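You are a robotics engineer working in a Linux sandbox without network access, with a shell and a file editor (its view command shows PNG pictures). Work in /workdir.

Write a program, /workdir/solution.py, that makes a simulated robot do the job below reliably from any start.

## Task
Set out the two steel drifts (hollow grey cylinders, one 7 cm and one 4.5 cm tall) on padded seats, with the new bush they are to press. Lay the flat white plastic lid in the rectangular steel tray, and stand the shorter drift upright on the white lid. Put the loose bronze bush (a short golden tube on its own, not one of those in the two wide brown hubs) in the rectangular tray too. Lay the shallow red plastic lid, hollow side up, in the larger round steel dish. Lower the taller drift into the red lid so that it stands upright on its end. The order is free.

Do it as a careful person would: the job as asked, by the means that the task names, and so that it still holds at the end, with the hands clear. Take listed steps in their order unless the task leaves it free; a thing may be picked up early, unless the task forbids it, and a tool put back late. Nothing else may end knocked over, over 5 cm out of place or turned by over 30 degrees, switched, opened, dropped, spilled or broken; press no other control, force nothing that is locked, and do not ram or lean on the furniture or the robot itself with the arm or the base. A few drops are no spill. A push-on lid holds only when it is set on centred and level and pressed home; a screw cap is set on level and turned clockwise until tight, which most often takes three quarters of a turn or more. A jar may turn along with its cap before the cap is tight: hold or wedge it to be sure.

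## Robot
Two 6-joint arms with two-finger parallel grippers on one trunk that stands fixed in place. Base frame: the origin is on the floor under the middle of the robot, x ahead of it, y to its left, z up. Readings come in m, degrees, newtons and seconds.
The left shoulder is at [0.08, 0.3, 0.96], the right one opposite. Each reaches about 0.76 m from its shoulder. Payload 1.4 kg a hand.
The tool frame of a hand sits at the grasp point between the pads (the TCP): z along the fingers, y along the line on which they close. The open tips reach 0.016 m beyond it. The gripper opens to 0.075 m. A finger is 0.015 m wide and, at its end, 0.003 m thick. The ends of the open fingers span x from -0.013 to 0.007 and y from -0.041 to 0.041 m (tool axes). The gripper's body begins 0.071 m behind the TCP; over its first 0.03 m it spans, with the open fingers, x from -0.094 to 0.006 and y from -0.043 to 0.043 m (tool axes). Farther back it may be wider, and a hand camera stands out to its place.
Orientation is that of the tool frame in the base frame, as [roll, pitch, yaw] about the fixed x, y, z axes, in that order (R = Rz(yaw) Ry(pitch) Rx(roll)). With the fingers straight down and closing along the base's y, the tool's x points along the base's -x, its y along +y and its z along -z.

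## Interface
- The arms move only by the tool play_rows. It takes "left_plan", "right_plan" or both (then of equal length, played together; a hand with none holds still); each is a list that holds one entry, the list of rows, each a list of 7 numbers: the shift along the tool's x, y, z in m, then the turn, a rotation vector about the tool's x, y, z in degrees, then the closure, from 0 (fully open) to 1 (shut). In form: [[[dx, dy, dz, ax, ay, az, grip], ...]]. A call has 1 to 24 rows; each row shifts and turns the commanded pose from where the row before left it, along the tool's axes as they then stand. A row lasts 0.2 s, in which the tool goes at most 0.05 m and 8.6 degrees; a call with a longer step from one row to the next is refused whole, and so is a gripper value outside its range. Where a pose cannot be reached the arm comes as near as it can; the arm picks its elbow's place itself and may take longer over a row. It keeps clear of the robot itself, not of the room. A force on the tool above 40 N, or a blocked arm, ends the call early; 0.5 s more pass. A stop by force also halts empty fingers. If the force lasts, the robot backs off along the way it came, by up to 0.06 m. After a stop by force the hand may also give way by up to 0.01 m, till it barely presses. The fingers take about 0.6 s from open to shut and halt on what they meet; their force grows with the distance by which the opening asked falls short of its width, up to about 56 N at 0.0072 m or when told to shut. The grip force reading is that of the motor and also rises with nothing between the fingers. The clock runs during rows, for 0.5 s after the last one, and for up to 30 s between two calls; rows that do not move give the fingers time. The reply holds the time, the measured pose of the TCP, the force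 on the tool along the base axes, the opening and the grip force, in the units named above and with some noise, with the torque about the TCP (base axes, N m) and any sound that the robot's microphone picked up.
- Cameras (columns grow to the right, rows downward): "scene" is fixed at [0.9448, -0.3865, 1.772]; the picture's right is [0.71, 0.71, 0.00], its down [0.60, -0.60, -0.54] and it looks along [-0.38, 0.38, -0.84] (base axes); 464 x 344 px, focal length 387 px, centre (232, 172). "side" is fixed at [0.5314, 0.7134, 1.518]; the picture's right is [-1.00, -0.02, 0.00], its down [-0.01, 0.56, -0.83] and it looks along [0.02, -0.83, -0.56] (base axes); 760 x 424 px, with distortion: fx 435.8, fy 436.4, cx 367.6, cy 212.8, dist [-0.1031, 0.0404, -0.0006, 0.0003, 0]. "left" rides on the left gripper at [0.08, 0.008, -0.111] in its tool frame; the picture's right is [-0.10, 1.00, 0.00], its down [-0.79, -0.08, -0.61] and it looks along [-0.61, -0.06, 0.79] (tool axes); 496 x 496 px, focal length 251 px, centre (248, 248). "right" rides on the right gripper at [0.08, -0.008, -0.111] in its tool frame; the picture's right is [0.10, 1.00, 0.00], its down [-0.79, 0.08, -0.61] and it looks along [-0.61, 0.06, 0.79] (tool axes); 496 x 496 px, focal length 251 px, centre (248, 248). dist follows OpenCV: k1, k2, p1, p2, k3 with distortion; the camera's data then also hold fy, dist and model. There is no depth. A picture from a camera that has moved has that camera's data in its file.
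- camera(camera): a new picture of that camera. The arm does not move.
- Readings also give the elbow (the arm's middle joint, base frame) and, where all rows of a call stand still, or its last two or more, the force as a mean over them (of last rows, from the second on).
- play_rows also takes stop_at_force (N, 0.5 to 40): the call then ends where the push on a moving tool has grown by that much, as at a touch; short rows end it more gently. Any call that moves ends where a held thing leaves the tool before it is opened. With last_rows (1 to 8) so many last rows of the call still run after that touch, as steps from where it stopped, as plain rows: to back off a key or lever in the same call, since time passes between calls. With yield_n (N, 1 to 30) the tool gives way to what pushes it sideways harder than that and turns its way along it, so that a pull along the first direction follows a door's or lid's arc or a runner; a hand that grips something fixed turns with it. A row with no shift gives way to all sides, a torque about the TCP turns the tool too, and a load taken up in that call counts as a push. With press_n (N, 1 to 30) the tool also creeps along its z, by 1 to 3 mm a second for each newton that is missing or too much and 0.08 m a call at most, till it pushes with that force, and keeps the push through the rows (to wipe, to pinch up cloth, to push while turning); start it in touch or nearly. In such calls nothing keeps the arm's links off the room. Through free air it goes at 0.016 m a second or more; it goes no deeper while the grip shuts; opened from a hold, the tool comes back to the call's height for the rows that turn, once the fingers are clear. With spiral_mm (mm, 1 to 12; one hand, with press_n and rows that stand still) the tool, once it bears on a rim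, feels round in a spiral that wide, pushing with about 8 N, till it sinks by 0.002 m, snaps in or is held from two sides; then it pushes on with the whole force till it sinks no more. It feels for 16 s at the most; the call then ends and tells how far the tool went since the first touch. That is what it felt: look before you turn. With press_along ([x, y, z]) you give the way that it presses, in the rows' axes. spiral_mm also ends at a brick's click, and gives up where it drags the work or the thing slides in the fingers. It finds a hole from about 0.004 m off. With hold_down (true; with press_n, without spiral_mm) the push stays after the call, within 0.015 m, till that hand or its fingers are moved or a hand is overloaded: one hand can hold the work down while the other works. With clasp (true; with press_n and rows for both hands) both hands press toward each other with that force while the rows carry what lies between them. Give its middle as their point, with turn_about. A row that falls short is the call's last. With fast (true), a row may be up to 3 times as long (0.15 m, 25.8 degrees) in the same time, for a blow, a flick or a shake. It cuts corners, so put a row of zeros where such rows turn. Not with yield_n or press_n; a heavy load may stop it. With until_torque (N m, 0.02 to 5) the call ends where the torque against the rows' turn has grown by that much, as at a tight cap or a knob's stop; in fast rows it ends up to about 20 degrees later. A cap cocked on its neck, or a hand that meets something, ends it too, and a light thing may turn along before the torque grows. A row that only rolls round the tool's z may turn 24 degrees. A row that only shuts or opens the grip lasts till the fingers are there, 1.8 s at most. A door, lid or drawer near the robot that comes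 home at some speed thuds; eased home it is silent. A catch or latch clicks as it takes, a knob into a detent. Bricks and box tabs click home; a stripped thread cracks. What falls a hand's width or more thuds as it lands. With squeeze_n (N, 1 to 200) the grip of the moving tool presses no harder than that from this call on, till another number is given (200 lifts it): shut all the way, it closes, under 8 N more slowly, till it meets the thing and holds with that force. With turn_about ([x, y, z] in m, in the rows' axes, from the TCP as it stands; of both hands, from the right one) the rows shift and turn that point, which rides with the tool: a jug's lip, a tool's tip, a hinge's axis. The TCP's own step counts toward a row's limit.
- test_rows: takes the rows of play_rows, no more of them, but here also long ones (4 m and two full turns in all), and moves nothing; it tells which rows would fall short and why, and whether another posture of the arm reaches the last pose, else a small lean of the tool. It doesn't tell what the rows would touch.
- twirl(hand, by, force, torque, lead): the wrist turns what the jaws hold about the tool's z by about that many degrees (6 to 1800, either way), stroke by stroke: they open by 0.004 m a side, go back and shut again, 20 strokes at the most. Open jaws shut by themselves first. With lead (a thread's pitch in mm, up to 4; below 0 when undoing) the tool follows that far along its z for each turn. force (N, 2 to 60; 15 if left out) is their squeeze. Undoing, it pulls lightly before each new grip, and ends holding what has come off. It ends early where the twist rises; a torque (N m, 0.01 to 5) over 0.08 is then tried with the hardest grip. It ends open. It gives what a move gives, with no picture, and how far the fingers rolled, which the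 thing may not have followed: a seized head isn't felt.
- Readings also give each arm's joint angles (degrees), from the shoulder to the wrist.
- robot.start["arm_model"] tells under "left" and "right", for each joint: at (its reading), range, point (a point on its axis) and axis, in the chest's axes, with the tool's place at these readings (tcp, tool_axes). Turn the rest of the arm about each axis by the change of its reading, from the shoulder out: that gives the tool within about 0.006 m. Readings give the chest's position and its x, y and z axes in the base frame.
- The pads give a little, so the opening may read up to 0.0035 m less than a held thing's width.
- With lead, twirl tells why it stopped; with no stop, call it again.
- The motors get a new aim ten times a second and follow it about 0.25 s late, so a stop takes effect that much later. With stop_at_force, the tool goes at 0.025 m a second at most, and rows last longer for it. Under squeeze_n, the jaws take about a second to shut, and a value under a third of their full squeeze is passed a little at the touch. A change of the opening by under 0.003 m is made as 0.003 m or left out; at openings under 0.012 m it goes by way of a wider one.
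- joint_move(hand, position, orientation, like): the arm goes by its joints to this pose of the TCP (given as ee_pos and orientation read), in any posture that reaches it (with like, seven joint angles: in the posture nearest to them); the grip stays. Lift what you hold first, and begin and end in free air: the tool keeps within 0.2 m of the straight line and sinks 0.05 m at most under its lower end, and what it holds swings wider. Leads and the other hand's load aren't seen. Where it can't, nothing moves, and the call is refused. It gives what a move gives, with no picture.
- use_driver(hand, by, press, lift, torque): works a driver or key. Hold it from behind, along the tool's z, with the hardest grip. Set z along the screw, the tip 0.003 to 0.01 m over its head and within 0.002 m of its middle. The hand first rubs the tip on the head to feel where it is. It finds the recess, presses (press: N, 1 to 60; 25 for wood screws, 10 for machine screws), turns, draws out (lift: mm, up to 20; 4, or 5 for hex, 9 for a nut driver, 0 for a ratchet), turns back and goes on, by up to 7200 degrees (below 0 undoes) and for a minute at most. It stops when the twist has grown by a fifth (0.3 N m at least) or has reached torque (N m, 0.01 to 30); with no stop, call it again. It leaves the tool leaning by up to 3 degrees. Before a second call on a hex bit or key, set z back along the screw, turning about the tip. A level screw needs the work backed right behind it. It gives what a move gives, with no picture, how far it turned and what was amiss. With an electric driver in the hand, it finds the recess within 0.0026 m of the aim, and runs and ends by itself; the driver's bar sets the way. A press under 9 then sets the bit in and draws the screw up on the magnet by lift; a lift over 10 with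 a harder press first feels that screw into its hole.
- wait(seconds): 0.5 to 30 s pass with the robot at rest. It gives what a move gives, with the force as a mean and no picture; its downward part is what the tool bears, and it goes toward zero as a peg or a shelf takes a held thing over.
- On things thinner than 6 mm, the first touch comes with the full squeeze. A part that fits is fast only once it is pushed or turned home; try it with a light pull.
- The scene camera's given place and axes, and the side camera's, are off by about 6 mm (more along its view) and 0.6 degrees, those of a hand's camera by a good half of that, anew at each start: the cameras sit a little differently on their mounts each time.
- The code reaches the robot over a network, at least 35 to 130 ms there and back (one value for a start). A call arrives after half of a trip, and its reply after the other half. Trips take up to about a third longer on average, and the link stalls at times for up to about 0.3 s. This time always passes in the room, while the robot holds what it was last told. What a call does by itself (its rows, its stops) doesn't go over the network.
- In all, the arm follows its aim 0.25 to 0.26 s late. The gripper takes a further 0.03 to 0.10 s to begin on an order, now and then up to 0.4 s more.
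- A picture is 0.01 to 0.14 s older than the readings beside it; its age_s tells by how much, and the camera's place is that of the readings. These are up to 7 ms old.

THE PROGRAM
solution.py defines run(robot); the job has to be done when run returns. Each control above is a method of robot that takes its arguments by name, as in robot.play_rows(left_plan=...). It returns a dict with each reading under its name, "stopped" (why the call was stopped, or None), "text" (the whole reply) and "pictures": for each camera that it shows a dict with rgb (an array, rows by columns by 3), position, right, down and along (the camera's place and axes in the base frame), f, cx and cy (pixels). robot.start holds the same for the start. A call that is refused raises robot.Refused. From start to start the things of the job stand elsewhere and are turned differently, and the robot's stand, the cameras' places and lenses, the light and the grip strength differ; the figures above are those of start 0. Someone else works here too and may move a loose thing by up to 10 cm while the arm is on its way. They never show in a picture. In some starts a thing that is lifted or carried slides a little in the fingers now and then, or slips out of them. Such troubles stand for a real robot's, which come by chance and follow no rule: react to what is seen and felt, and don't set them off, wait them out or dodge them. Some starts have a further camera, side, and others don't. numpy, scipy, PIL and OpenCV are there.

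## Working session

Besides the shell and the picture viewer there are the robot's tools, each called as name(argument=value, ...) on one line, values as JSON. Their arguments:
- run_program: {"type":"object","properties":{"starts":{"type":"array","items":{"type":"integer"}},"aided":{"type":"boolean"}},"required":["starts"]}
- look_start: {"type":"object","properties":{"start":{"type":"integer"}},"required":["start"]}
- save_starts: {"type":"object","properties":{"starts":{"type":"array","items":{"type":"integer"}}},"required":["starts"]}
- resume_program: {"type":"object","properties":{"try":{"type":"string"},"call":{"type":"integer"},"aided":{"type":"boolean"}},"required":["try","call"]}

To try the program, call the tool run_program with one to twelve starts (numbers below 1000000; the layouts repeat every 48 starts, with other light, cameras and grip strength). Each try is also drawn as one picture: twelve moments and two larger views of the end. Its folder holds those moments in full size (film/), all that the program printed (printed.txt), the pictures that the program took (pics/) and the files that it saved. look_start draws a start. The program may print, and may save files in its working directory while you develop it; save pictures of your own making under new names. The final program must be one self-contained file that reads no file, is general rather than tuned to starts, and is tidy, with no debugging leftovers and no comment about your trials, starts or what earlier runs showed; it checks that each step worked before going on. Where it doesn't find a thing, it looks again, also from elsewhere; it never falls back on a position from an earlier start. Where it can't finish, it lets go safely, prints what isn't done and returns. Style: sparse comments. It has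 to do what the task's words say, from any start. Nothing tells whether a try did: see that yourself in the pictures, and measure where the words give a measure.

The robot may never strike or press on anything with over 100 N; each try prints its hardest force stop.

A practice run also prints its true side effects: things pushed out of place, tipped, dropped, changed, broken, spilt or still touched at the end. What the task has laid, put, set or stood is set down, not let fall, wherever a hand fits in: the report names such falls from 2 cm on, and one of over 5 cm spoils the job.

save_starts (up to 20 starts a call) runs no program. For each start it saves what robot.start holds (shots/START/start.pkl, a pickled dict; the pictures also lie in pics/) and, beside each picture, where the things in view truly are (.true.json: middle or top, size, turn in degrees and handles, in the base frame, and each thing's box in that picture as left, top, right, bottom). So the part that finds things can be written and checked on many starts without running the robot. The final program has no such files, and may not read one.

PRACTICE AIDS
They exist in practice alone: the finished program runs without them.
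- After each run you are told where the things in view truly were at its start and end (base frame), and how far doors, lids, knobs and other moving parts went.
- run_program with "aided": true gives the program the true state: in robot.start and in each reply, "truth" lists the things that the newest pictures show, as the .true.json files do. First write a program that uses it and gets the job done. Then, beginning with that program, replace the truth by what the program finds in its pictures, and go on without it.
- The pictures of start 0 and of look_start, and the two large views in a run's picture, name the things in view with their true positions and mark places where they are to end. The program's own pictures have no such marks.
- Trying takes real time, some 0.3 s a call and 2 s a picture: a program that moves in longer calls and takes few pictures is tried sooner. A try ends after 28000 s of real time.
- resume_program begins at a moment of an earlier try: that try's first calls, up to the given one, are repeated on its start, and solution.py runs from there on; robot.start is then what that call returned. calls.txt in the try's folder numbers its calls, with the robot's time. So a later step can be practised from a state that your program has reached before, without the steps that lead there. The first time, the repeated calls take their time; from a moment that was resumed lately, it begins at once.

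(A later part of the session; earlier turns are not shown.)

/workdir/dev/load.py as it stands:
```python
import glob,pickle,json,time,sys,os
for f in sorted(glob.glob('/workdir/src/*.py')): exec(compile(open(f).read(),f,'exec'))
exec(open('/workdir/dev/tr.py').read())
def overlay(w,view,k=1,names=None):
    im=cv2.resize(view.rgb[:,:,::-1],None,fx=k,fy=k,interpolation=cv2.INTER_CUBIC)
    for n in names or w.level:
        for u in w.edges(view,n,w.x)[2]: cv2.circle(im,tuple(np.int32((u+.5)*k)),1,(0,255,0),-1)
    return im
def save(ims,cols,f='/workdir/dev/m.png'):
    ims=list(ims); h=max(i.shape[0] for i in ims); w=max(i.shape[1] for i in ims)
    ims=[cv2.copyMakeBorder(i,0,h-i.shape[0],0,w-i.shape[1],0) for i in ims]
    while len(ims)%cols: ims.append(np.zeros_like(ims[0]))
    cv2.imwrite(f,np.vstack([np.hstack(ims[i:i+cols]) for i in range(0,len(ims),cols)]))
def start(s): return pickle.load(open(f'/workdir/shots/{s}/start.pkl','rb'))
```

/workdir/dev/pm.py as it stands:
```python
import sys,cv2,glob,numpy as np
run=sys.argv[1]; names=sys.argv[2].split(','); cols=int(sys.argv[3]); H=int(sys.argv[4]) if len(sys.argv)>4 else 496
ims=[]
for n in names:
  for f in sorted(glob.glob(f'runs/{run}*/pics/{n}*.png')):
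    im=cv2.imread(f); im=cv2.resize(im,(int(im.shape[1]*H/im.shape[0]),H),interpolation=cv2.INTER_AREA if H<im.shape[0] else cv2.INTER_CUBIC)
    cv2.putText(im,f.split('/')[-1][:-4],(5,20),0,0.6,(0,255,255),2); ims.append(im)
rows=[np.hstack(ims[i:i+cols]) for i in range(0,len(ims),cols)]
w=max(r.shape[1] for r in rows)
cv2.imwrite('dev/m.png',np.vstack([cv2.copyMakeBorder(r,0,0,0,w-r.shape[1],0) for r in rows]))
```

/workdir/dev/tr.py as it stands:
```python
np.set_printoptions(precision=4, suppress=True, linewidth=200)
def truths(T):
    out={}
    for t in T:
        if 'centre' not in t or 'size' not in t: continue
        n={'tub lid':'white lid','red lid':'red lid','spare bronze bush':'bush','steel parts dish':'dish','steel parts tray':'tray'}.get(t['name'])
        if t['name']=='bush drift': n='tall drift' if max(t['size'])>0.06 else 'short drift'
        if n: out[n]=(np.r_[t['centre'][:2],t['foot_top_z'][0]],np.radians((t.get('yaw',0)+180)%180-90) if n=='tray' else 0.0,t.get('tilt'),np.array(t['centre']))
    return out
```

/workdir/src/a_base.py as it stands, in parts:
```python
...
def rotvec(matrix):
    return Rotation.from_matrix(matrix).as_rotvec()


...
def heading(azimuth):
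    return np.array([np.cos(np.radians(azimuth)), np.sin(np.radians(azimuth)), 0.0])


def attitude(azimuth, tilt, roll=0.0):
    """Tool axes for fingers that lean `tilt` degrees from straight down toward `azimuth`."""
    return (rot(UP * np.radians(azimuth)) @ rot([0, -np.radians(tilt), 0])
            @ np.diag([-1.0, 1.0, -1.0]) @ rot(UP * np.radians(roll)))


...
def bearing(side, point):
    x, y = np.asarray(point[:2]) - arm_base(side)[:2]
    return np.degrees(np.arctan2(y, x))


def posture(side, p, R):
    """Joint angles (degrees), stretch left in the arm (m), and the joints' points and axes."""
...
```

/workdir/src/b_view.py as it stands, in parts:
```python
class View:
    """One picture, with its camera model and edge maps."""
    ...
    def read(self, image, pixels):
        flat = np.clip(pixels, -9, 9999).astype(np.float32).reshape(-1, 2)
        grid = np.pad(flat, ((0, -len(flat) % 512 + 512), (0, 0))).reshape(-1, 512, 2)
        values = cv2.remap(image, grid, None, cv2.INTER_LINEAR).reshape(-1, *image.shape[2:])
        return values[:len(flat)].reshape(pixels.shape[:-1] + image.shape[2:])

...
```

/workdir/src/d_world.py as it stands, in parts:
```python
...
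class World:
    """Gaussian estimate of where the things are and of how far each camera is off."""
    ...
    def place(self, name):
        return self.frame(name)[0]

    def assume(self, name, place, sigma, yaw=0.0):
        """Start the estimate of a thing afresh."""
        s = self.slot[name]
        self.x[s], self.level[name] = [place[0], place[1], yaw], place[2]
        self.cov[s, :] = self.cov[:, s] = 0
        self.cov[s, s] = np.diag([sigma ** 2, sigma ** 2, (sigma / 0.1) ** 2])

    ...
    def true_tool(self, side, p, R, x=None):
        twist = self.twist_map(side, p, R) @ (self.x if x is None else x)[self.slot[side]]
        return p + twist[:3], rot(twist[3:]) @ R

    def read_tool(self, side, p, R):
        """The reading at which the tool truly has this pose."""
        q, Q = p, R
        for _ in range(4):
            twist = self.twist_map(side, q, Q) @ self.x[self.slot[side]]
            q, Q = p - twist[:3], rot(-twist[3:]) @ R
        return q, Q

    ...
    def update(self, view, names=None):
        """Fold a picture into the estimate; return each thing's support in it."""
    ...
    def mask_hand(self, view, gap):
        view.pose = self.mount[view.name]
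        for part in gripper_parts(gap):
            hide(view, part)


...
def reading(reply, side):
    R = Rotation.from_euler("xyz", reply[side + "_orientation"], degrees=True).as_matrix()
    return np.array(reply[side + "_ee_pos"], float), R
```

```bash
cd /workdir; python3 -c "
exec(open('dev/load.py').read())
d=start(0)
for s in ('left','right'):
    m=d['arm_model'][s]; print(m['at'],m['range']); print(posture(s,*reading(d,s))[0])
print(d.keys())
print(d['text'][-900:])
"; cat runs/006_start0/out.txt | head -30 | cut -c1-200
```

```text
[0.31, 26.51, 0.0, 93.4, 59.71, 89.91, -0.26] [[-148.0, 173.0], [-88.0, 118.0], [0.0, 0.0], [2.0, 175.0], [-88.0, 88.0], [2.0, 178.0], [-118.0, 118.0]]
[-0.2943 26.3789 93.4861 59.7356 -0.1021  0.3057]
[-0.29, 26.76, 0.0, 93.33, 59.98, 89.59, -0.27] [[-148.0, 173.0], [-88.0, 118.0], [0.0, 0.0], [2.0, 175.0], [-88.0, 88.0], [2.0, 178.0], [-118.0, 118.0]]
[-0.2958 26.6911 93.3242 60.0868  0.3995 -0.2958]
dict_keys(['stopped', 'text', 'time', 'left_ee_pos', 'left_orientation', 'left_force', 'left_ft_torque', 'left_finger_gap', 'left_finger_force', 'left_joint angles', 'left_elbow', 'right_ee_pos', 'right_orientation', 'right_force', 'right_ft_torque', 'right_finger_gap', 'right_finger_force', 'right_joint angles', 'right_elbow', 'chest position', 'chest axes', 'pictures', 'arm_model'])
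time: 0.0
left_ee_pos: [0.3977, 0.2982, 0.8854]
left_orientation: [-179.9, 0.4, 179.4]
left_force: [0.3, -0.3, 0.1]
left_ft_torque: [-0.02, -0.02, 0.0]
left_finger_gap: 0.0751
left_finger_force: 0.0
left_joint angles: [0.3, 26.5, 0.0, 93.4, 59.7, 89.9, -0.3]
left_elbow: [0.198, 0.2989, 1.196]
right_ee_pos: [0.3967, -0.3008, 0.8845]
right_orientation: [179.6, -0.1, -180.0]
right_force: [0.1, -0.2, -0.4]
right_ft_torque: [0.02, 0.02, -0.01]
right_finger_gap: 0.0751
right_finger_force: 0.1
right_joint angles: [-0.3, 26.8, 0.0, 93.3, 60.0, 89.6, -0.3]
right_elbow: [0.1989, -0.3009, 1.1961]
chest position: [-0.0001, 0.0001, 0.9599]
chest axes: [[1.0, 0.0, 0.0], [0.0, 1.0, 0.0], [0.0, 0.0, 1.0]]
up t=1.4 l cmd [0.3677 0.2982 0.9754] err mm [ 3.1  0.5 -1.5] deg [-0.1  0.4 -0.2] F [4.3, -0.7, -0.4] gap 0.0751 0.0 e81  
up t=3.2 l cmd [0.3677 0.2982 1.0654] err mm [-0.1  1.2 -0.7] deg [-0.1  0.5  0. ] F [5.6, -1.2, 5.3] gap 0.0751 0.1 e92  
e80 t=6.3 l cmd [0.5429 0.1126 1.045 ] err mm [-0.   2.2  1.7] deg [0.1 0.3 0.5] F [-4.6, 1.9, -0.6] gap 0.0751 0.1 e79  
e50 t=8.2 l cmd [0.625  0.0808 1.045 ] err mm [-0.1  1.5  5.8] deg [-0.3 -0.7  0.3] F [-6.2, 2.7, -1.9] gap 0.0751 0.1 e50  
e35 t=9.8 l cmd [0.6511 0.0706 1.045 ] err mm [0.3 2.3 2.4] deg [-0.2 -0.3  0.3] F [-9.6, 4.2, -5.4] gap 0.0751 0.0 e35  
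e28 t=11.3 l cmd [0.6604 0.067  1.045 ] err mm [0.8 2.1 4.3] deg [-0.2 -0.4  0.3] F [-11.4, 4.5, -4.6] gap 0.0751 0.0 e28  
e22 t=12.9 l cmd [0.6669 0.0645 1.045 ] err mm [0.9 2.2 3.4] deg [-0.2 -0.4  0.3] F [-9.9, 3.5, -3.8] gap 0.0751 0.1 e22  
e16 t=14.4 l cmd [0.6716 0.0627 1.045 ] err mm [-1.1  3.2 -0.4] deg [0.1 0.3 0.3] F [-10.8, 4.1, -5.1] gap 0.0751 0.0 e17  
e10 t=16.0 l cmd [0.6744 0.0616 1.045 ] err mm [ -5.6   5.2 -41.3] deg [2.  5.2 0.4] F [4.8, -3.2, -0.9] gap 0.0751 0.0 e16 stopped in row 4 (left hand): the force on the tool passed its limit at 40 N
e3 t=17.6 l cmd [0.6762 0.0609 1.045 ] err mm [ -8.7   6.7 -31.1] deg [1.6 4.4 0.4] F [-29.6, 12.1, -12.6] gap 0.0751 0.0 e16  ['stops so far: 1, the hardest at 40 N']
beyond t=18.6 l cmd [0.6818 0.0587 1.045 ] err mm [-15.4  10.5 -52.4] deg [2.5 6.9 0.4] F [11.7, -5.3, 1.9] gap 0.0751 0.1 e17 stopped in row 1 (left hand): the force on the tool passed its limit at 4
back t=20.1 l cmd [0.6688 0.0638 1.045 ] err mm [-13.1   8.8 -47.7] deg [2.3 6.2 0.4] F [15.0, -5.9, 3.6] gap 0.0751 0.0 e29  ['stops so far: 2, the hardest at 40 N']
side t=21.9 l cmd [0.6556 0.0322 1.045 ] err mm [-12.9  10.8 -39.5] deg [2.2 5.2 0.7] F [9.1, -3.8, 3.0] gap 0.0751 0.1 e30  ['stops so far: 2, the hardest at 40 N']
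back t=23.6 l cmd [0.5429 0.1126 1.045 ] err mm [-13.    5.3 -23.2] deg [1.9 5.2 0.3] F [7.8, -3.3, 1.8] gap 0.0751 0.0 e81  ['stops so far: 2, the hardest at 40 N']
 t=26.2 l cmd [0.3677 0.2982 1.0654] err mm [-9.9  1.9 -1.1] deg [1.8 4.5 0.2] F [-0.1, -0.8, 0.2] gap 0.0751 0.0 e89  ['stops so far: 2, the hardest at 40 N']
up t=27.6 r cmd [ 0.3667 -0.3008  0.9745] err mm [ 0.4 -1.  -2.2] deg [ 0.2  0.1 -0.2] F [-0.6, 0.0, -1.3] gap 0.0751 0.2 e83  ['stops so far: 2, the hardest at 40 N']
up t=29.2 r cmd [ 0.3667 -0.3008  1.0645] err mm [-0.1 -1.2  0.9] deg [-0.1  0.4 -0.1] F [3.8, 1.2, 4.0] gap 0.0751 0.1 e92  ['stops so far: 2, the hardest at 40 N']
e80 t=32.1 r cmd [ 0.5699 -0.2087  1.045 ] err mm [-3.2 -4.4  0.2] deg [ 0.1  0.4 -0.6] F [-3.7, -0.8, -1.2] gap 0.0751 0.1 e80  ['stops so far: 2, the hardest at 40 N']
e50 t=34.0 r cmd [ 0.6565 -0.1932  1.045 ] err mm [-1.7 -4.   3.8] deg [ 0.3 -0.6 -0.5] F [-7.6, -2.0, -2.9] gap 0.0751 0.2 e51  ['stops so far: 2, the hardest at 40 N']
e35 t=35.6 r cmd [ 0.6841 -0.1882  1.045 ] err mm [-1.5 -4.6  4.1] deg [ 0.3 -0.6 -0.5] F [-8.0, -1.2, -3.5] gap 0.0751 0.1 e37  ['stops so far: 2, the hardest at 40 N']
e28 t=37.1 r cmd [ 0.6939 -0.1865  1.045 ] err mm [-0.3 -3.9  4.2] deg [ 0.3 -0.6 -0.5] F [-7.3, -1.2, -3.0] gap 0.0751 0.0 e29  ['stops so far: 2, the hardest at 40 N']
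e22 t=38.7 r cmd [ 0.7008 -0.1852  1.045 ] err mm [ 0.6 -3.6  7.4] deg [ 0.3 -0.8 -0.5] F [-3.7, -2.1, -1.0] gap 0.0751 0.2 e21  ['stops so far: 2, the hardest at 40 N']
e16 t=40.2 r cmd [ 0.7057 -0.1843  1.045 ] err mm [-0.  -3.3  7.2] deg [ 0.3 -0.8 -0.4] F [-2.6, -0.6, 0.0] gap 0.0751 0.1 e16  ['stops so far: 2, the hardest at 40 N']
e10 t=41.8 r cmd [ 0.7087 -0.1838  1.045 ] err mm [ 0.1 -3.1  7.7] deg [ 0.3 -0.9 -0.4] F [3.7, 0.6, 2.7] gap 0.0751 0.1 e11  ['stops so far: 2, the hardest at 40 N']
e3 t=43.4 r cmd [ 0.7106 -0.1835  1.045 ] err mm [-0.3 -3.2  5. ] deg [ 0.3 -0.5 -0.4] F [2.5, 0.6, 1.4] gap 0.0751 0.1 e6  ['stops so far: 2, the hardest at 40 N']
beyond t=44.3 r cmd [ 0.7166 -0.1824  1.045 ] err mm [-6.3 -4.3  4.8] deg [ 0.3 -0.5 -0.4] F [2.3, -0.2, 2.2] gap 0.0751 0.2 e6  ['stops so far: 2, the hardest at 40 N']
back t=45.9 r cmd [ 0.7028 -0.1849  1.045 ] err mm [-6.6 -4.1  5.9] deg [ 0.3 -0.9 -0.4] F [-16.0, -2.9, -6.0] gap 0.0751 0.1 e27  ['stops so far: 2, the hardest at 40 N']
side t=47.6 r cmd [ 0.7079 -0.2187  1.045 ] err mm [-6.5 -1.8  1. ] deg [ 0.1 -0.2 -0.1] F [-5.4, -1.0, -1.8] gap 0.0751 0.0 e27  ['stops so far: 2, the hardest at 40 N']
back t=49.4 r cmd [ 0.5699 -0.2087  1.045 ] err mm [-3.6 -2.  -4.8] deg [-0.1  0.5 -0.2] F [6.7, 0.9, 2.2] gap 0.0751 0.0 e81  ['stops so far: 2, the hardest at 40 N']
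 t=51.8 r cmd [ 0.3667 -0.3008  1.0645] err mm [-3.1 -0.3  1. ] deg [-0.2 -0.7 -0.2] F [3.0, 1.9, 3.2] gap 0.0751 0.0 e93  ['stops so far: 2, the hardest at 40 N']
```

```bash
cd /workdir; cat > src/e_arm.py <<'EOF'
def blend(a, b, share):
    return a[0] + share * (b[0] - a[0]), rot(share * rotvec(b[1] @ a[1].T)) @ a[1]


class Arm:
    """Moves one hand to true poses, working off the sag and friction that its readings show."""

    def __init__(self, robot, world, side):
        self.robot, self.world, self.side = robot, world, side
        self.reply = robot.start
        self.command = self.goal = self.read()
        self.grip = 0.0

    def read(self):
        return reading(self.reply, self.side)

    def pose(self):
        return self.world.true_tool(self.side, *self.read())

    @property
    def gap(self):
        return self.reply[self.side + "_finger_gap"]

    def play(self, poses, **options):
        """Send commanded poses as rows; false if the robot stopped early."""
        for first in range(0, len(poses), 24):
            rows = []
            for p, R in poses[first:first + 24]:
                q, Q = self.command
                rows.append([*(Q.T @ (p - q)), *np.degrees(rotvec(Q.T @ R)), self.grip])
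                self.command = p, R
            self.reply = self.robot.play_rows(**{self.side + "_plan": [np.array(rows).tolist()]}, **options)
            if self.reply["stopped"]:
                self.command = self.goal = self.read()
                return False
        return True

    def glide(self, p, R, step):
        q, Q = self.command
        count = int(np.ceil(max(np.linalg.norm(p - q) / step, np.linalg.norm(rotvec(R @ Q.T)) / 0.13, 1)))
        return self.play([blend((q, Q), (p, R), (k + 1) / count) for k in range(count)])

    def move(self, p, R, step=0.03, tolerance=None, tries=5):
        goal = self.world.read_tool(self.side, p, R)
        shift, turn = self.command[0] - self.goal[0], self.command[1] @ self.goal[1].T
        self.goal = goal
        if not self.glide(goal[0] + shift, turn @ goal[1], step):
            return False
        for _ in range(tries if tolerance else 0):
            q, Q = self.read()
            if np.linalg.norm(goal[0] - q) < tolerance:
                break
            if not self.glide(self.command[0] + goal[0] - q, goal[1] @ Q.T @ self.command[1], step):
                return False
        return True

    def set_gap(self, gap, **options):
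        self.grip = float(np.clip(1 - gap / MAX_GAP, 0, 1))
        return self.play([self.command], **options)

    def look(self):
        view = View(self.side, self.shoot()["pictures"][self.side])
        self.world.mask_hand(view, self.gap)
        return view

    def shoot(self):
        return self.robot.camera(camera=self.side)


EOF
cat > dev/xl.py <<'EOF'
import pickle
np.set_printoptions(precision=4, suppress=True, linewidth=200)
def say(*a): print(*a,file=open('out.txt','a'))
LOG=[]; TRUTH={}; MOVES=[]
class Spy:
    def __init__(s,robot): s.r=robot; s.start=robot.start; s.Refused=robot.Refused; s.rd={k:v for k,v in robot.start.items() if k not in('pictures','text','truth','arm_model')}; TRUTH.update(truths(robot.start.get('truth',[]))); s.n=0
    def camera(s,**k):
        r=s.r.camera(**k); s.n+=1; r['rd']=dict(s.rd); LOG.append((s.n,k['camera'],r)); TRUTH.update(truths(r.get('truth',[]))); return r
    def play_rows(s,**k):
        r=s.r.play_rows(**k); s.n+=1; s.rd={a:v for a,v in r.items() if a not in('pictures','text','truth')}; TRUTH.update(truths(r.get('truth',[])))
        if r['stopped']: say('   STOP',s.n,r['stopped'][:120])
        return r
    def dump(s): pickle.dump((s.start,LOG,MOVES),open('log.pkl','wb'))
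_play=Arm.play
def play(s,poses,**o):
    ok=_play(s,poses,**o); MOVES.append((s.side,s.command,s.goal,s.read(),s.reply[s.side+'_force'])); return ok
Arm.play=play
def show(a,tag=''):
    p,R=a.pose(); q,Q=a.read(); L=a.reply
    say(f"{tag} #{a.robot.n} {a.side[0]} true",p,'tilt %.1f'%np.degrees(np.arccos(-R[2,2])),'err',np.round((q-a.goal[0])*1e3,1),'cmd',np.round((a.command[0]-q)*1e3,1),'F',L[a.side+'_force'],'gap',a.gap,L[a.side+'_finger_force'],'slack %.0f/%.0f'%(posture(a.side,q,Q)[1]*1e3,posture(a.side,p,R)[1]*1e3))
def fix(w,names=None):
    for n,t in TRUTH.items():
        if names is None or n in names: w.assume(n,t[0],0.0005,t[1])
def see(a,names=None):
    f=a.world.update(a.look(),names); say('   see',a.robot.n,{k[:5]:(round(float(v[0]),2),v[1]) for k,v in f.items()},'d',np.round((a.pose()[0]-a.read()[0])*1e3,1))
def tell(n): say('   truth',n,TRUTH[n][3],'tilt',TRUTH[n][2],'foot',TRUTH[n][0][2])
def out(a):
    p,R=a.pose()
    a.move(p+[-.03,0,.09],attitude(0,10)); a.move(p+[-.03,0,.18],attitude(0,40))
def run(robot):
    r=Spy(robot)
    try: main(r)
    finally: r.dump()
EOF
cat > dev/mk.sh <<'EOF'
#!/bin/bash
cd /workdir
cat src/[a-e]_*.py dev/tr.py dev/xl.py $1 > solution.py
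EOF
cat > dev/e4.py <<'EOF'
def main(r):
    w=World(r.start); fix(w); a=Arm(r,w,'right'); out(a)
    c=w.place('white lid'); az=bearing('right',c)
    a.move(c-0.07*heading(az)+[0,0,.17],attitude(az,35)); see(a); show(a,'survey')
    R=attitude(az,50); tip=np.array([.006,0,.016])
    g=c+0.0425*heading(az+90)+[0,0,.003]-R@tip
    a.set_gap(0.025)
    a.move(g+[0,0,.06],R); see(a); show(a,'hi')
    a.move(g+[0,0,.02],R,tolerance=.001); see(a); show(a,'pre')
    a.move(g+[0,0,.008],R,tolerance=.001); see(a); show(a,'pre')
    for dz in (.004,0,-.004,-.008):
        a.move(g+[0,0,dz],R); show(a,'down')
    a.look(); tell('white lid')
    a.set_gap(0); show(a,'shut'); a.look(); tell('white lid')
    a.move(g+[0,0,.015],R,step=.005); show(a,'lift'); a.look(); tell('white lid')
    a.move(g+[0,0,.06],R,step=.01); show(a,'lift'); a.look(); tell('white lid'); r.camera(camera='side')
    a.move(g+[0,0,.012],R,step=.01); a.set_gap(.025); a.move(g+[0,0,.06],R); a.look(); tell('white lid')
EOF
dev/mk.sh dev/e4.py
```

```text
(no output)
```

run_program(starts=[0], aided=true)

```text
start 0: the program ran to its end; ended at 27 s after 33 calls; force stops 0; side effects: none; picture: runs/007_start0/film.png
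truly, at the start (base frame, m): tub lid middle [0.582, -0.313, 0.902], turned -95.0 degrees; steel parts tray top [0.73, -0.18, 0.902], turned -90.0 degrees; bush drift middle [0.591, -0.034, 0.922], turned 74.0 degrees; spare bronze bush middle [0.59, -0.18, 0.91], turned -90.0 degrees; red lid middle [0.687, 0.234, 0.906], turned 77.0 degrees; dish top [0.73, 0.04, 0.914], turned -90.0 degrees; bush drift middle [0.558, 0.115, 0.935], turned 132.0 degrees; red lid top [0.687, 0.234, 0.904], turned 77.0 degrees; steel parts tray middle [0.73, -0.18, 0.928], turned -90.0 degrees; hex key middle [0.704, -0.534, 0.902], turned -175.0 degrees; steel parts dish middle [0.73, 0.04, 0.921], turned -90.0 degrees
truly, at the end (base frame, m): tub lid middle [0.582, -0.314, 0.902], turned -95.0 degrees; steel parts tray top [0.73, -0.18, 0.902], turned -90.0 degrees; bush drift middle [0.591, -0.034, 0.922], turned 74.0 degrees; spare bronze bush middle [0.59, -0.18, 0.91], turned -90.0 degrees; red lid middle [0.687, 0.234, 0.906], turned 77.0 degrees; dish top [0.73, 0.04, 0.914], turned -90.0 degrees; bush drift middle [0.558, 0.115, 0.935], turned 132.0 degrees; red lid top [0.687, 0.234, 0.904], turned 77.0 degrees; steel parts tray middle [0.73, -0.18, 0.928], turned -90.0 degrees; steel parts dish middle [0.73, 0.04, 0.921], turned -90.0 degrees; ring pliers middle [0.844, -0.528, 0.906], turned -90.0 degrees; pliers handle middle [0.831, -0.576, 0.906], turned to -0.0 degrees (shut 0.0, open 24.0); servo cover middle [0.88, 0.0, 0.906], turned -90.0 degrees
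truly, parts that move: pliers handle turns from 0 (shut) to 24 (open) degrees: -0 at the start, -0 to -0 on the way, -0 at the end
```

```bash
cd /workdir; cat runs/007*/out.txt; ls runs/007*/pics | tr '\n' ' '; rm -f dev/m.png; python3 dev/pm.py 007 '0*_right' 5 330
```

```text
   see 4 {'white': (0.64, 75), 'short': (0.97, 7), 'bush': (0.74, 58), 'tray': (0.58, 162), 'dish': (0.43, 79)} d [-0.5  0.8  3.3]
survey #4 r true [ 0.5113 -0.3068  1.076 ] tilt 37.2 err [-0.2  3.7  2.7] cmd [ 0.2 -3.7 -2.7] F [-9.9, 0.0, -7.8] gap 0.0751 0.0 slack 48/53
   see 7 {'white': (0.69, 76), 'bush': (0.76, 58), 'tray': (0.55, 163), 'dish': (0.5, 40)} d [-1.3  1.   5.3]
hi #7 r true [ 0.5731 -0.2705  0.9873] tilt 50.7 err [-0.8 -0.6  8.8] cmd [ 0.8  0.6 -8.8] F [0.4, -0.7, 2.8] gap 0.0254 0.0 slack 113/118
   see 14 {'white': (0.8, 76), 'bush': (0.43, 58), 'tray': (0.33, 140), 'dish': (0.61, 33)} d [-3.1  1.1  4.7]
pre #14 r true [ 0.5739 -0.2711  0.939 ] tilt 49.8 err [ 1.3 -0.9  1.6] cmd [-0.7  1.  -3.5] F [3.9, 0.3, 0.8] gap 0.0254 0.0 slack 131/138
   see 17 {'white': (0.78, 69), 'bush': (0.36, 58), 'tray': (0.41, 133), 'dish': (0.64, 33)} d [-3.4  1.   4.9]
pre #17 r true [ 0.5741 -0.2702  0.9255] tilt 49.8 err [-0.3  0.2 -0.6] cmd [-0.6 -0.6 -7.6] F [0.2, 0.1, 2.0] gap 0.0254 0.0 slack 137/143
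down #18 r true [ 0.5741 -0.2702  0.921 ] tilt 49.6 err [-0.6  0.1 -0.9] cmd [-0.3 -0.5 -7.2] F [-1.0, -0.8, 1.8] gap 0.0254 0.1 slack 138/144
down #19 r true [ 0.5747 -0.2699  0.9183] tilt 50.0 err [0.  0.4 0.4] cmd [-0.9 -0.8 -8.5] F [-1.9, -1.0, 1.1] gap 0.0254 0.0 slack 140/146
down #20 r true [ 0.577  -0.2695  0.9183] tilt 50.8 err [2.4 0.8 4.3] cmd [ -3.3  -1.2 -12.5] F [1.0, -0.2, 2.0] gap 0.0254 0.0 slack 141/147
down #21 r true [ 0.5799 -0.2692  0.9179] tilt 51.5 err [5.3 1.1 7.9] cmd [ -6.2  -1.5 -16.1] F [0.5, 0.1, 3.7] gap 0.0254 0.1 slack 141/148
   truth white lid [ 0.582 -0.313  0.902] tilt 0 foot 0.9
shut #23 r true [ 0.5806 -0.2701  0.918 ] tilt 51.8 err [6.  0.2 8. ] cmd [ -6.9  -0.6 -16.2] F [1.4, 0.8, 3.3] gap 0.0 40.3 slack 142/148
   truth white lid [ 0.582 -0.314  0.903] tilt 0 foot 0.9
lift #25 r true [ 0.5747 -0.2703  0.9192] tilt 49.4 err [  0.    0.  -13.6] cmd [-0.9 -0.4  5.5] F [2.3, -0.6, -2.7] gap 0.0 40.5 slack 137/144
   truth white lid [ 0.582 -0.314  0.902] tilt 0 foot 0.9
lift #27 r true [ 0.5738 -0.2716  0.9603] tilt 48.4 err [ -1.   -1.3 -17.4] cmd [0.1 0.9 9.3] F [0.5, -0.3, -2.5] gap 0.0 40.4 slack 116/122
   truth white lid [ 0.582 -0.314  0.902] tilt 0 foot 0.9
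   truth white lid [ 0.582 -0.314  0.902] tilt 0 foot 0.9
000_left.json 000_left.png 000_right.json 000_right.png 000_scene.json 000_scene.png 000_side.json 000_side.png 004_right.json 004_right.png 008_right.json 008_right.png 016_right.json 016_right.png 019_right.json 019_right.png 025_right.json 025_right.png 027_right.json 027_right.png 030_right.json 030_right.png 032_right.json 032_right.png 033_side.json 033_side.png 038_right.json 038_right.png 
```

View /workdir/dev/m.png

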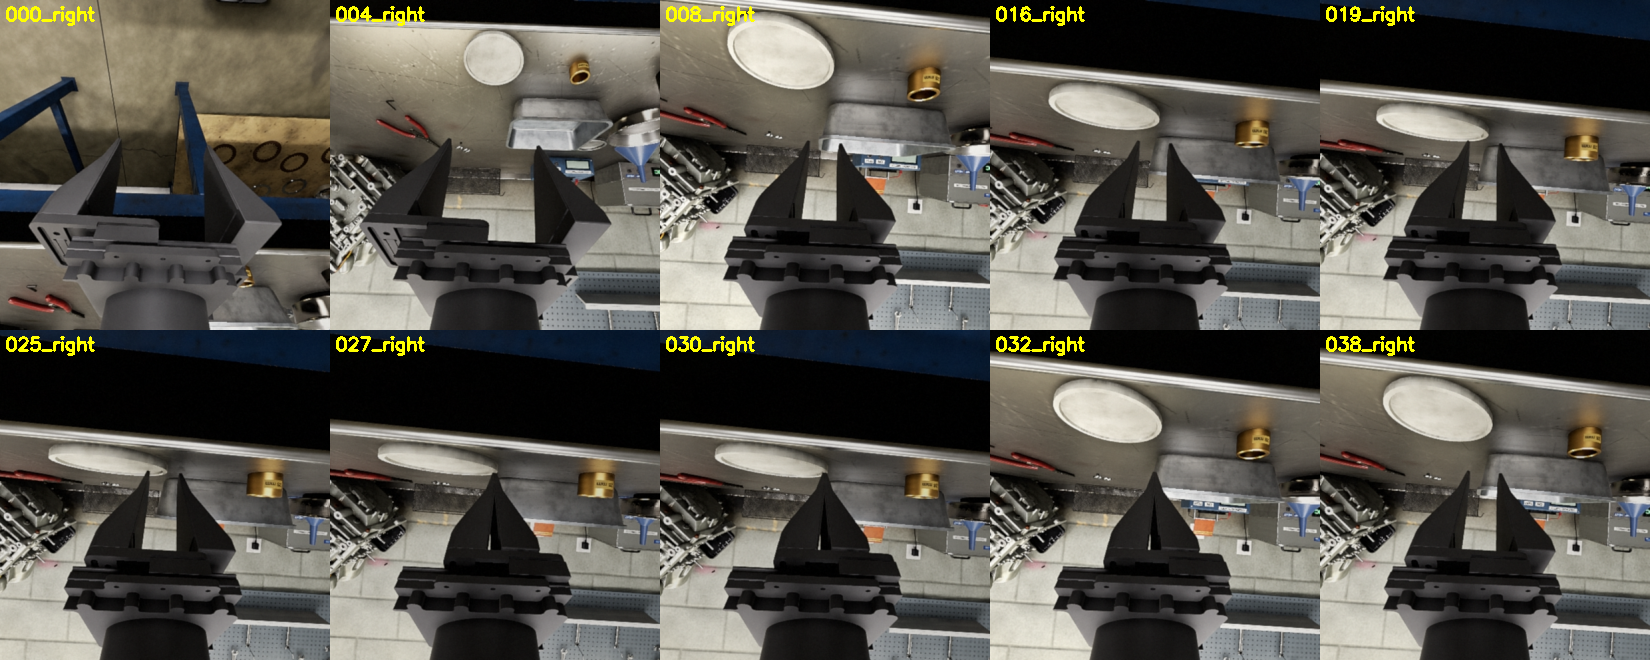

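```bash
cd /workdir; rm -f dev/m.png; python3 -c "
import cv2,numpy as np
ims=[cv2.resize(cv2.imread(f'runs/007_start0/pics/{n}_right.png')[140:250,170:300],None,fx=4,fy=4,interpolation=cv2.INTER_CUBIC)[::-1,::-1] for n in ('019','025','027')]
cv2.imwrite('dev/m.png',np.hstack(ims))"
```

```text
(no output)
```

View /workdir/dev/m.png

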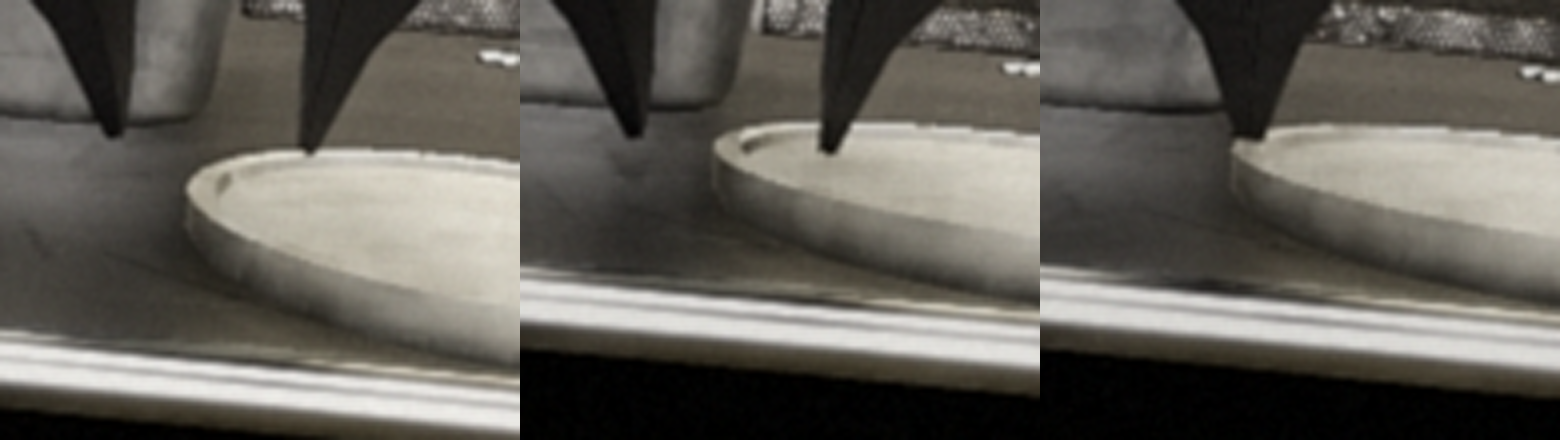

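```bash
cd /workdir
cat > dev/e5.py <<'EOF'
def main(r):
    w=World(r.start); fix(w); a=Arm(r,w,'right'); out(a)
    c=w.place('white lid'); az=bearing('right',c)
    a.move(c-0.07*heading(az)+[0,0,.17],attitude(az,35)); see(a); show(a,'survey')
    tip=np.array([.006,0,.016])
    for tilt,sq in ((50,10),(30,10),(50,40)):
        fix(w,['white lid']); c=w.place('white lid'); h=heading(az)
        R=attitude(az,tilt)
        g=c-0.040*h-R@tip
        a.set_gap(0.075,squeeze_n=200)
        a.move(g+[0,0,.04],R,tolerance=.002); see(a); show(a,'hi')
        a.move(g+[0,0,.010],R,tolerance=.001); see(a); show(a,'pre')
        for dz in (.004,0,-.003):
            a.move(g+[0,0,dz],R); show(a,'down')
        for dx in (.008,.016,.020):
            a.move(g+dx*h+[0,0,-.002],R,step=.004); show(a,'fwd')
        a.look(); tell('white lid')
        a.set_gap(0,squeeze_n=sq); show(a,'shut'); a.look(); tell('white lid')
        a.move(g+.02*h+[0,0,.04],R,step=.005); show(a,'lift'); a.look(); tell('white lid')
        a.move(g+.02*h+[0,0,.0],R,step=.01); a.set_gap(.075); a.move(g+[0,0,.06],R); a.look(); tell('white lid')
EOF
dev/mk.sh dev/e5.py
```

```text
(no output)
```

run_program(starts=[0], aided=true)

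```text
start 0: the program ran to its end; ended at 77 s after 77 calls; force stops 0; side effects: none; picture: runs/008_start0/film.png
truly, at the start (base frame, m): tub lid middle [0.582, -0.313, 0.902], turned -95.0 degrees; steel parts tray top [0.73, -0.18, 0.902], turned -90.0 degrees; bush drift middle [0.591, -0.034, 0.922], turned 74.0 degrees; spare bronze bush middle [0.59, -0.18, 0.91], turned -90.0 degrees; red lid middle [0.687, 0.234, 0.906], turned 77.0 degrees; dish top [0.73, 0.04, 0.914], turned -90.0 degrees; bush drift middle [0.558, 0.115, 0.935], turned 132.0 degrees; red lid top [0.687, 0.234, 0.904], turned 77.0 degrees; steel parts tray middle [0.73, -0.18, 0.928], turned -90.0 degrees; hex key middle [0.704, -0.534, 0.902], turned -175.0 degrees; steel parts dish middle [0.73, 0.04, 0.921], turned -90.0 degrees
truly, at the end (base frame, m): tub lid middle [0.621, -0.342, 0.902], turned -81.0 degrees; steel parts tray top [0.73, -0.18, 0.902], turned -90.0 degrees; bush drift middle [0.591, -0.034, 0.922], turned 74.0 degrees; spare bronze bush middle [0.59, -0.18, 0.91], turned -90.0 degrees; red lid middle [0.687, 0.234, 0.906], turned 77.0 degrees; dish top [0.73, 0.04, 0.914], turned -90.0 degrees; bush drift middle [0.558, 0.115, 0.935], turned 132.0 degrees; red lid top [0.687, 0.234, 0.904], turned 77.0 degrees; steel parts tray middle [0.73, -0.18, 0.928], turned -90.0 degrees; hex key middle [0.704, -0.534, 0.902], turned -175.0 degrees; ring pliers middle [0.844, -0.528, 0.906], turned -90.0 degrees; pliers handle middle [0.831, -0.576, 0.906], turned to -0.0 degrees (shut 0.0, open 24.0); steel parts dish middle [0.73, 0.04, 0.921], turned -90.0 degrees
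truly, parts that move: pliers handle turns from 0 (shut) to 24 (open) degrees: -0 at the start, -0 to -0 on the way, -0 at the end
```

```bash
cd /workdir; cat runs/008*/out.txt | cut -c1-190 | grep -v see
```

```text
survey #4 r true [ 0.5097 -0.3089  1.0779] tilt 36.5 err [-0.9  2.7  2.2] cmd [ 0.9 -2.7 -2.2] F [-9.4, 0.6, -7.5] gap 0.0751 0.0 slack 49/50
hi #7 r true [ 0.5314 -0.3109  0.954 ] tilt 50.4 err [ 0.3 -0.   0.7] cmd [-0.3  0.  -0.7] F [2.9, 0.2, 2.1] gap 0.0751 0.0 slack 165/171
pre #10 r true [ 0.534  -0.3113  0.9245] tilt 50.0 err [ 0.4 -0.1 -0.1] cmd [-1.4 -1.  -5.1] F [-4.6, 0.8, 1.5] gap 0.0751 0.2 slack 176/182
down #11 r true [ 0.5337 -0.3115  0.9202] tilt 49.9 err [0.1 0.3 1.4] cmd [-1.2 -1.4 -6.6] F [0.1, 0.9, 2.0] gap 0.0751 0.1 slack 177/183
down #12 r true [ 0.5335 -0.3115  0.9144] tilt 49.7 err [-0.1  0.3 -0.4] cmd [-1.  -1.4 -4.8] F [0.1, -0.1, 1.2] gap 0.0751 0.1 slack 179/185
down #13 r true [ 0.5341 -0.3116  0.914 ] tilt 50.0 err [0.5 0.2 2.1] cmd [-1.6 -1.3 -7.3] F [3.4, 1.2, 2.8] gap 0.0751 0.1 slack 180/186
fwd #14 r true [ 0.5381 -0.3115  0.9135] tilt 49.9 err [-3.5  0.5  0.6] cmd [ 2.4 -1.6 -5.8] F [-10.1, 0.2, 2.3] gap 0.0751 0.0 slack 176/182
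fwd #15 r true [ 0.5466 -0.3108  0.9136] tilt 49.7 err [-3.   1.4  0.8] cmd [ 1.9 -2.5 -5.9] F [-10.3, -0.4, 2.0] gap 0.0751 0.1 slack 168/174
fwd #16 r true [ 0.5502 -0.3108  0.9136] tilt 49.7 err [-3.4  1.5  0.8] cmd [ 2.3 -2.6 -6. ] F [-5.3, 1.0, 1.5] gap 0.0751 0.1 slack 165/171
   truth white lid [ 0.584 -0.311  0.902] tilt 0 foot 0.9
shut #18 r true [ 0.5537 -0.3118  0.9132] tilt 50.4 err [0.1 0.5 0.3] cmd [-1.2 -1.6 -5.5] F [-3.8, 0.9, 0.6] gap 0.0005 0.1 slack 164/170
   truth white lid [ 0.61  -0.316  0.902] tilt 0 foot 0.9
lift #20 r true [ 0.5523 -0.3128  0.9405] tilt 48.6 err [ -1.4  -0.5 -14.3] cmd [ 0.3 -0.6  9.1] F [-0.8, 0.4, -4.1] gap 0.0005 0.1 slack 146/152
   truth white lid [ 0.61  -0.316  0.902] tilt 0 foot 0.9
   truth white lid [ 0.61  -0.316  0.902] tilt 0 foot 0.9
hi #29 r true [ 0.5668 -0.3149  0.9565] tilt 29.9 err [-0.4 -0.  -0. ] cmd [ 1.  -1.1 -3.5] F [-2.0, 0.7, 0.5] gap 0.0751 0.2 slack 47/52
pre #36 r true [ 0.5679 -0.3156  0.9255] tilt 29.9 err [ 0.3 -0.2 -0.8] cmd [ 0.9 -0.1  5.5] F [-4.9, 0.4, -3.4] gap 0.0751 0.1 slack 61/66
down #37 r true [ 0.5687 -0.315   0.9224] tilt 30.3 err [ 1.4 -0.1  1.6] cmd [-0.2 -0.2  3.2] F [11.1, 0.2, 1.8] gap 0.0751 0.2 slack 63/68
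down #38 r true [ 0.5675 -0.3159  0.918 ] tilt 30.1 err [ 0.3 -1.   1.2] cmd [0.9 0.7 3.6] F [5.5, -0.4, 2.2] gap 0.0751 0.1 slack 65/70
down #39 r true [ 0.5679 -0.3156  0.9159] tilt 30.3 err [ 0.7 -0.7  2. ] cmd [0.5 0.4 2.8] F [5.3, -0.6, 2.4] gap 0.0751 0.0 slack 66/71
fwd #40 r true [ 0.5761 -0.316   0.9233] tilt 31.4 err [ 1.  -0.8  8.4] cmd [ 0.3  0.6 -3.7] F [-8.6, 0.3, -1.6] gap 0.0751 0.1 slack 61/66
fwd #41 r true [ 0.5842 -0.3156  0.923 ] tilt 31.4 err [ 1.  -0.3  8. ] cmd [ 0.2  0.1 -3.3] F [-6.5, 0.7, -1.1] gap 0.0751 0.0 slack 53/58
fwd #42 r true [ 0.588  -0.3161  0.9234] tilt 31.4 err [ 0.8 -0.7  8.4] cmd [ 0.4  0.5 -3.7] F [-6.1, 0.0, -0.9] gap 0.0751 0.0 slack 50/55
   truth white lid [ 0.61  -0.316  0.902] tilt 0 foot 0.9
shut #44 r true [ 0.5869 -0.3161  0.9221] tilt 30.8 err [-0.3 -0.7  7.1] cmd [ 1.5  0.5 -2.4] F [-0.2, -0.1, 0.7] gap 0.0 0.0 slack 49/54
   truth white lid [ 0.61  -0.316  0.902] tilt 0 foot 0.9
lift #46 r true [ 0.5877 -0.3159  0.9625] tilt 31.1 err [ 0.5 -0.5  5.6] cmd [ 0.7  0.3 -0.8] F [-5.1, -0.2, -2.4] gap 0.0 0.1 slack 32/36
   truth white lid [ 0.61  -0.316  0.902] tilt 0 foot 0.9
   truth white lid [ 0.61  -0.316  0.902] tilt 0 foot 0.9
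hi #55 r true [ 0.5593 -0.3158  0.9553] tilt 50.2 err [-1.9  0.2 -0.7] cmd [0.9 0.1 4.3] F [4.7, 0.3, 1.0] gap 0.0751 0.1 slack 140/146
pre #62 r true [ 0.5627 -0.3147  0.9223] tilt 49.9 err [ 0.1 -0.1 -1.8] cmd [-1.1  2.   2.5] F [4.3, -1.3, 0.8] gap 0.0751 0.1 slack 151/156
down #63 r true [ 0.5613 -0.3142  0.9189] tilt 49.7 err [-0.4  0.6  0. ] cmd [-0.7  1.4  0.7] F [2.5, -1.1, 0.2] gap 0.0751 0.0 slack 153/158
down #64 r true [ 0.5605 -0.3138  0.9167] tilt 49.9 err [-1.1  1.1  1.8] cmd [-0.   0.9 -1.1] F [1.6, -1.0, 0.5] gap 0.0751 0.0 slack 155/161
down #65 r true [ 0.5608 -0.3136  0.9159] tilt 50.1 err [-0.8  1.3  4. ] cmd [-0.3  0.7 -3.3] F [1.1, 0.2, 1.0] gap 0.0751 0.0 slack 156/161
fwd #66 r true [ 0.5665 -0.3137  0.9158] tilt 50.3 err [-3.1  1.3  3. ] cmd [ 2.   0.6 -2.3] F [-4.7, -0.2, -0.4] gap 0.0751 0.1 slack 152/157
fwd #67 r true [ 0.5765 -0.3139  0.9177] tilt 50.7 err [-1.   1.3  4.8] cmd [-0.   0.6 -4.1] F [-5.3, -0.9, -0.7] gap 0.0751 0.2 slack 143/149
fwd #68 r true [ 0.5794 -0.3141  0.9172] tilt 50.7 err [-2.1  1.3  4.3] cmd [ 1.1  0.7 -3.6] F [-4.7, -0.4, -0.3] gap 0.0751 0.1 slack 141/146
   truth white lid [ 0.61  -0.316  0.902] tilt 0 foot 0.9
shut #70 r true [ 0.5804 -0.3147  0.9176] tilt 50.1 err [-1.2  0.7  4.7] cmd [ 0.2  1.3 -4. ] F [-2.3, 0.6, 0.5] gap 0.0 11.3 slack 138/143
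   truth white lid [ 0.621 -0.342  0.902] tilt 0 foot 0.9
lift #72 r true [ 0.5789 -0.3145  0.9473] tilt 49.2 err [-2.7  0.9 -7.6] cmd [1.6 1.1 8.3] F [-2.8, 0.0, -3.2] gap 0.0 11.7 slack 123/128
   truth white lid [ 0.621 -0.342  0.902] tilt 0 foot 0.9
   truth white lid [ 0.621 -0.342  0.902] tilt 0 foot 0.9
```

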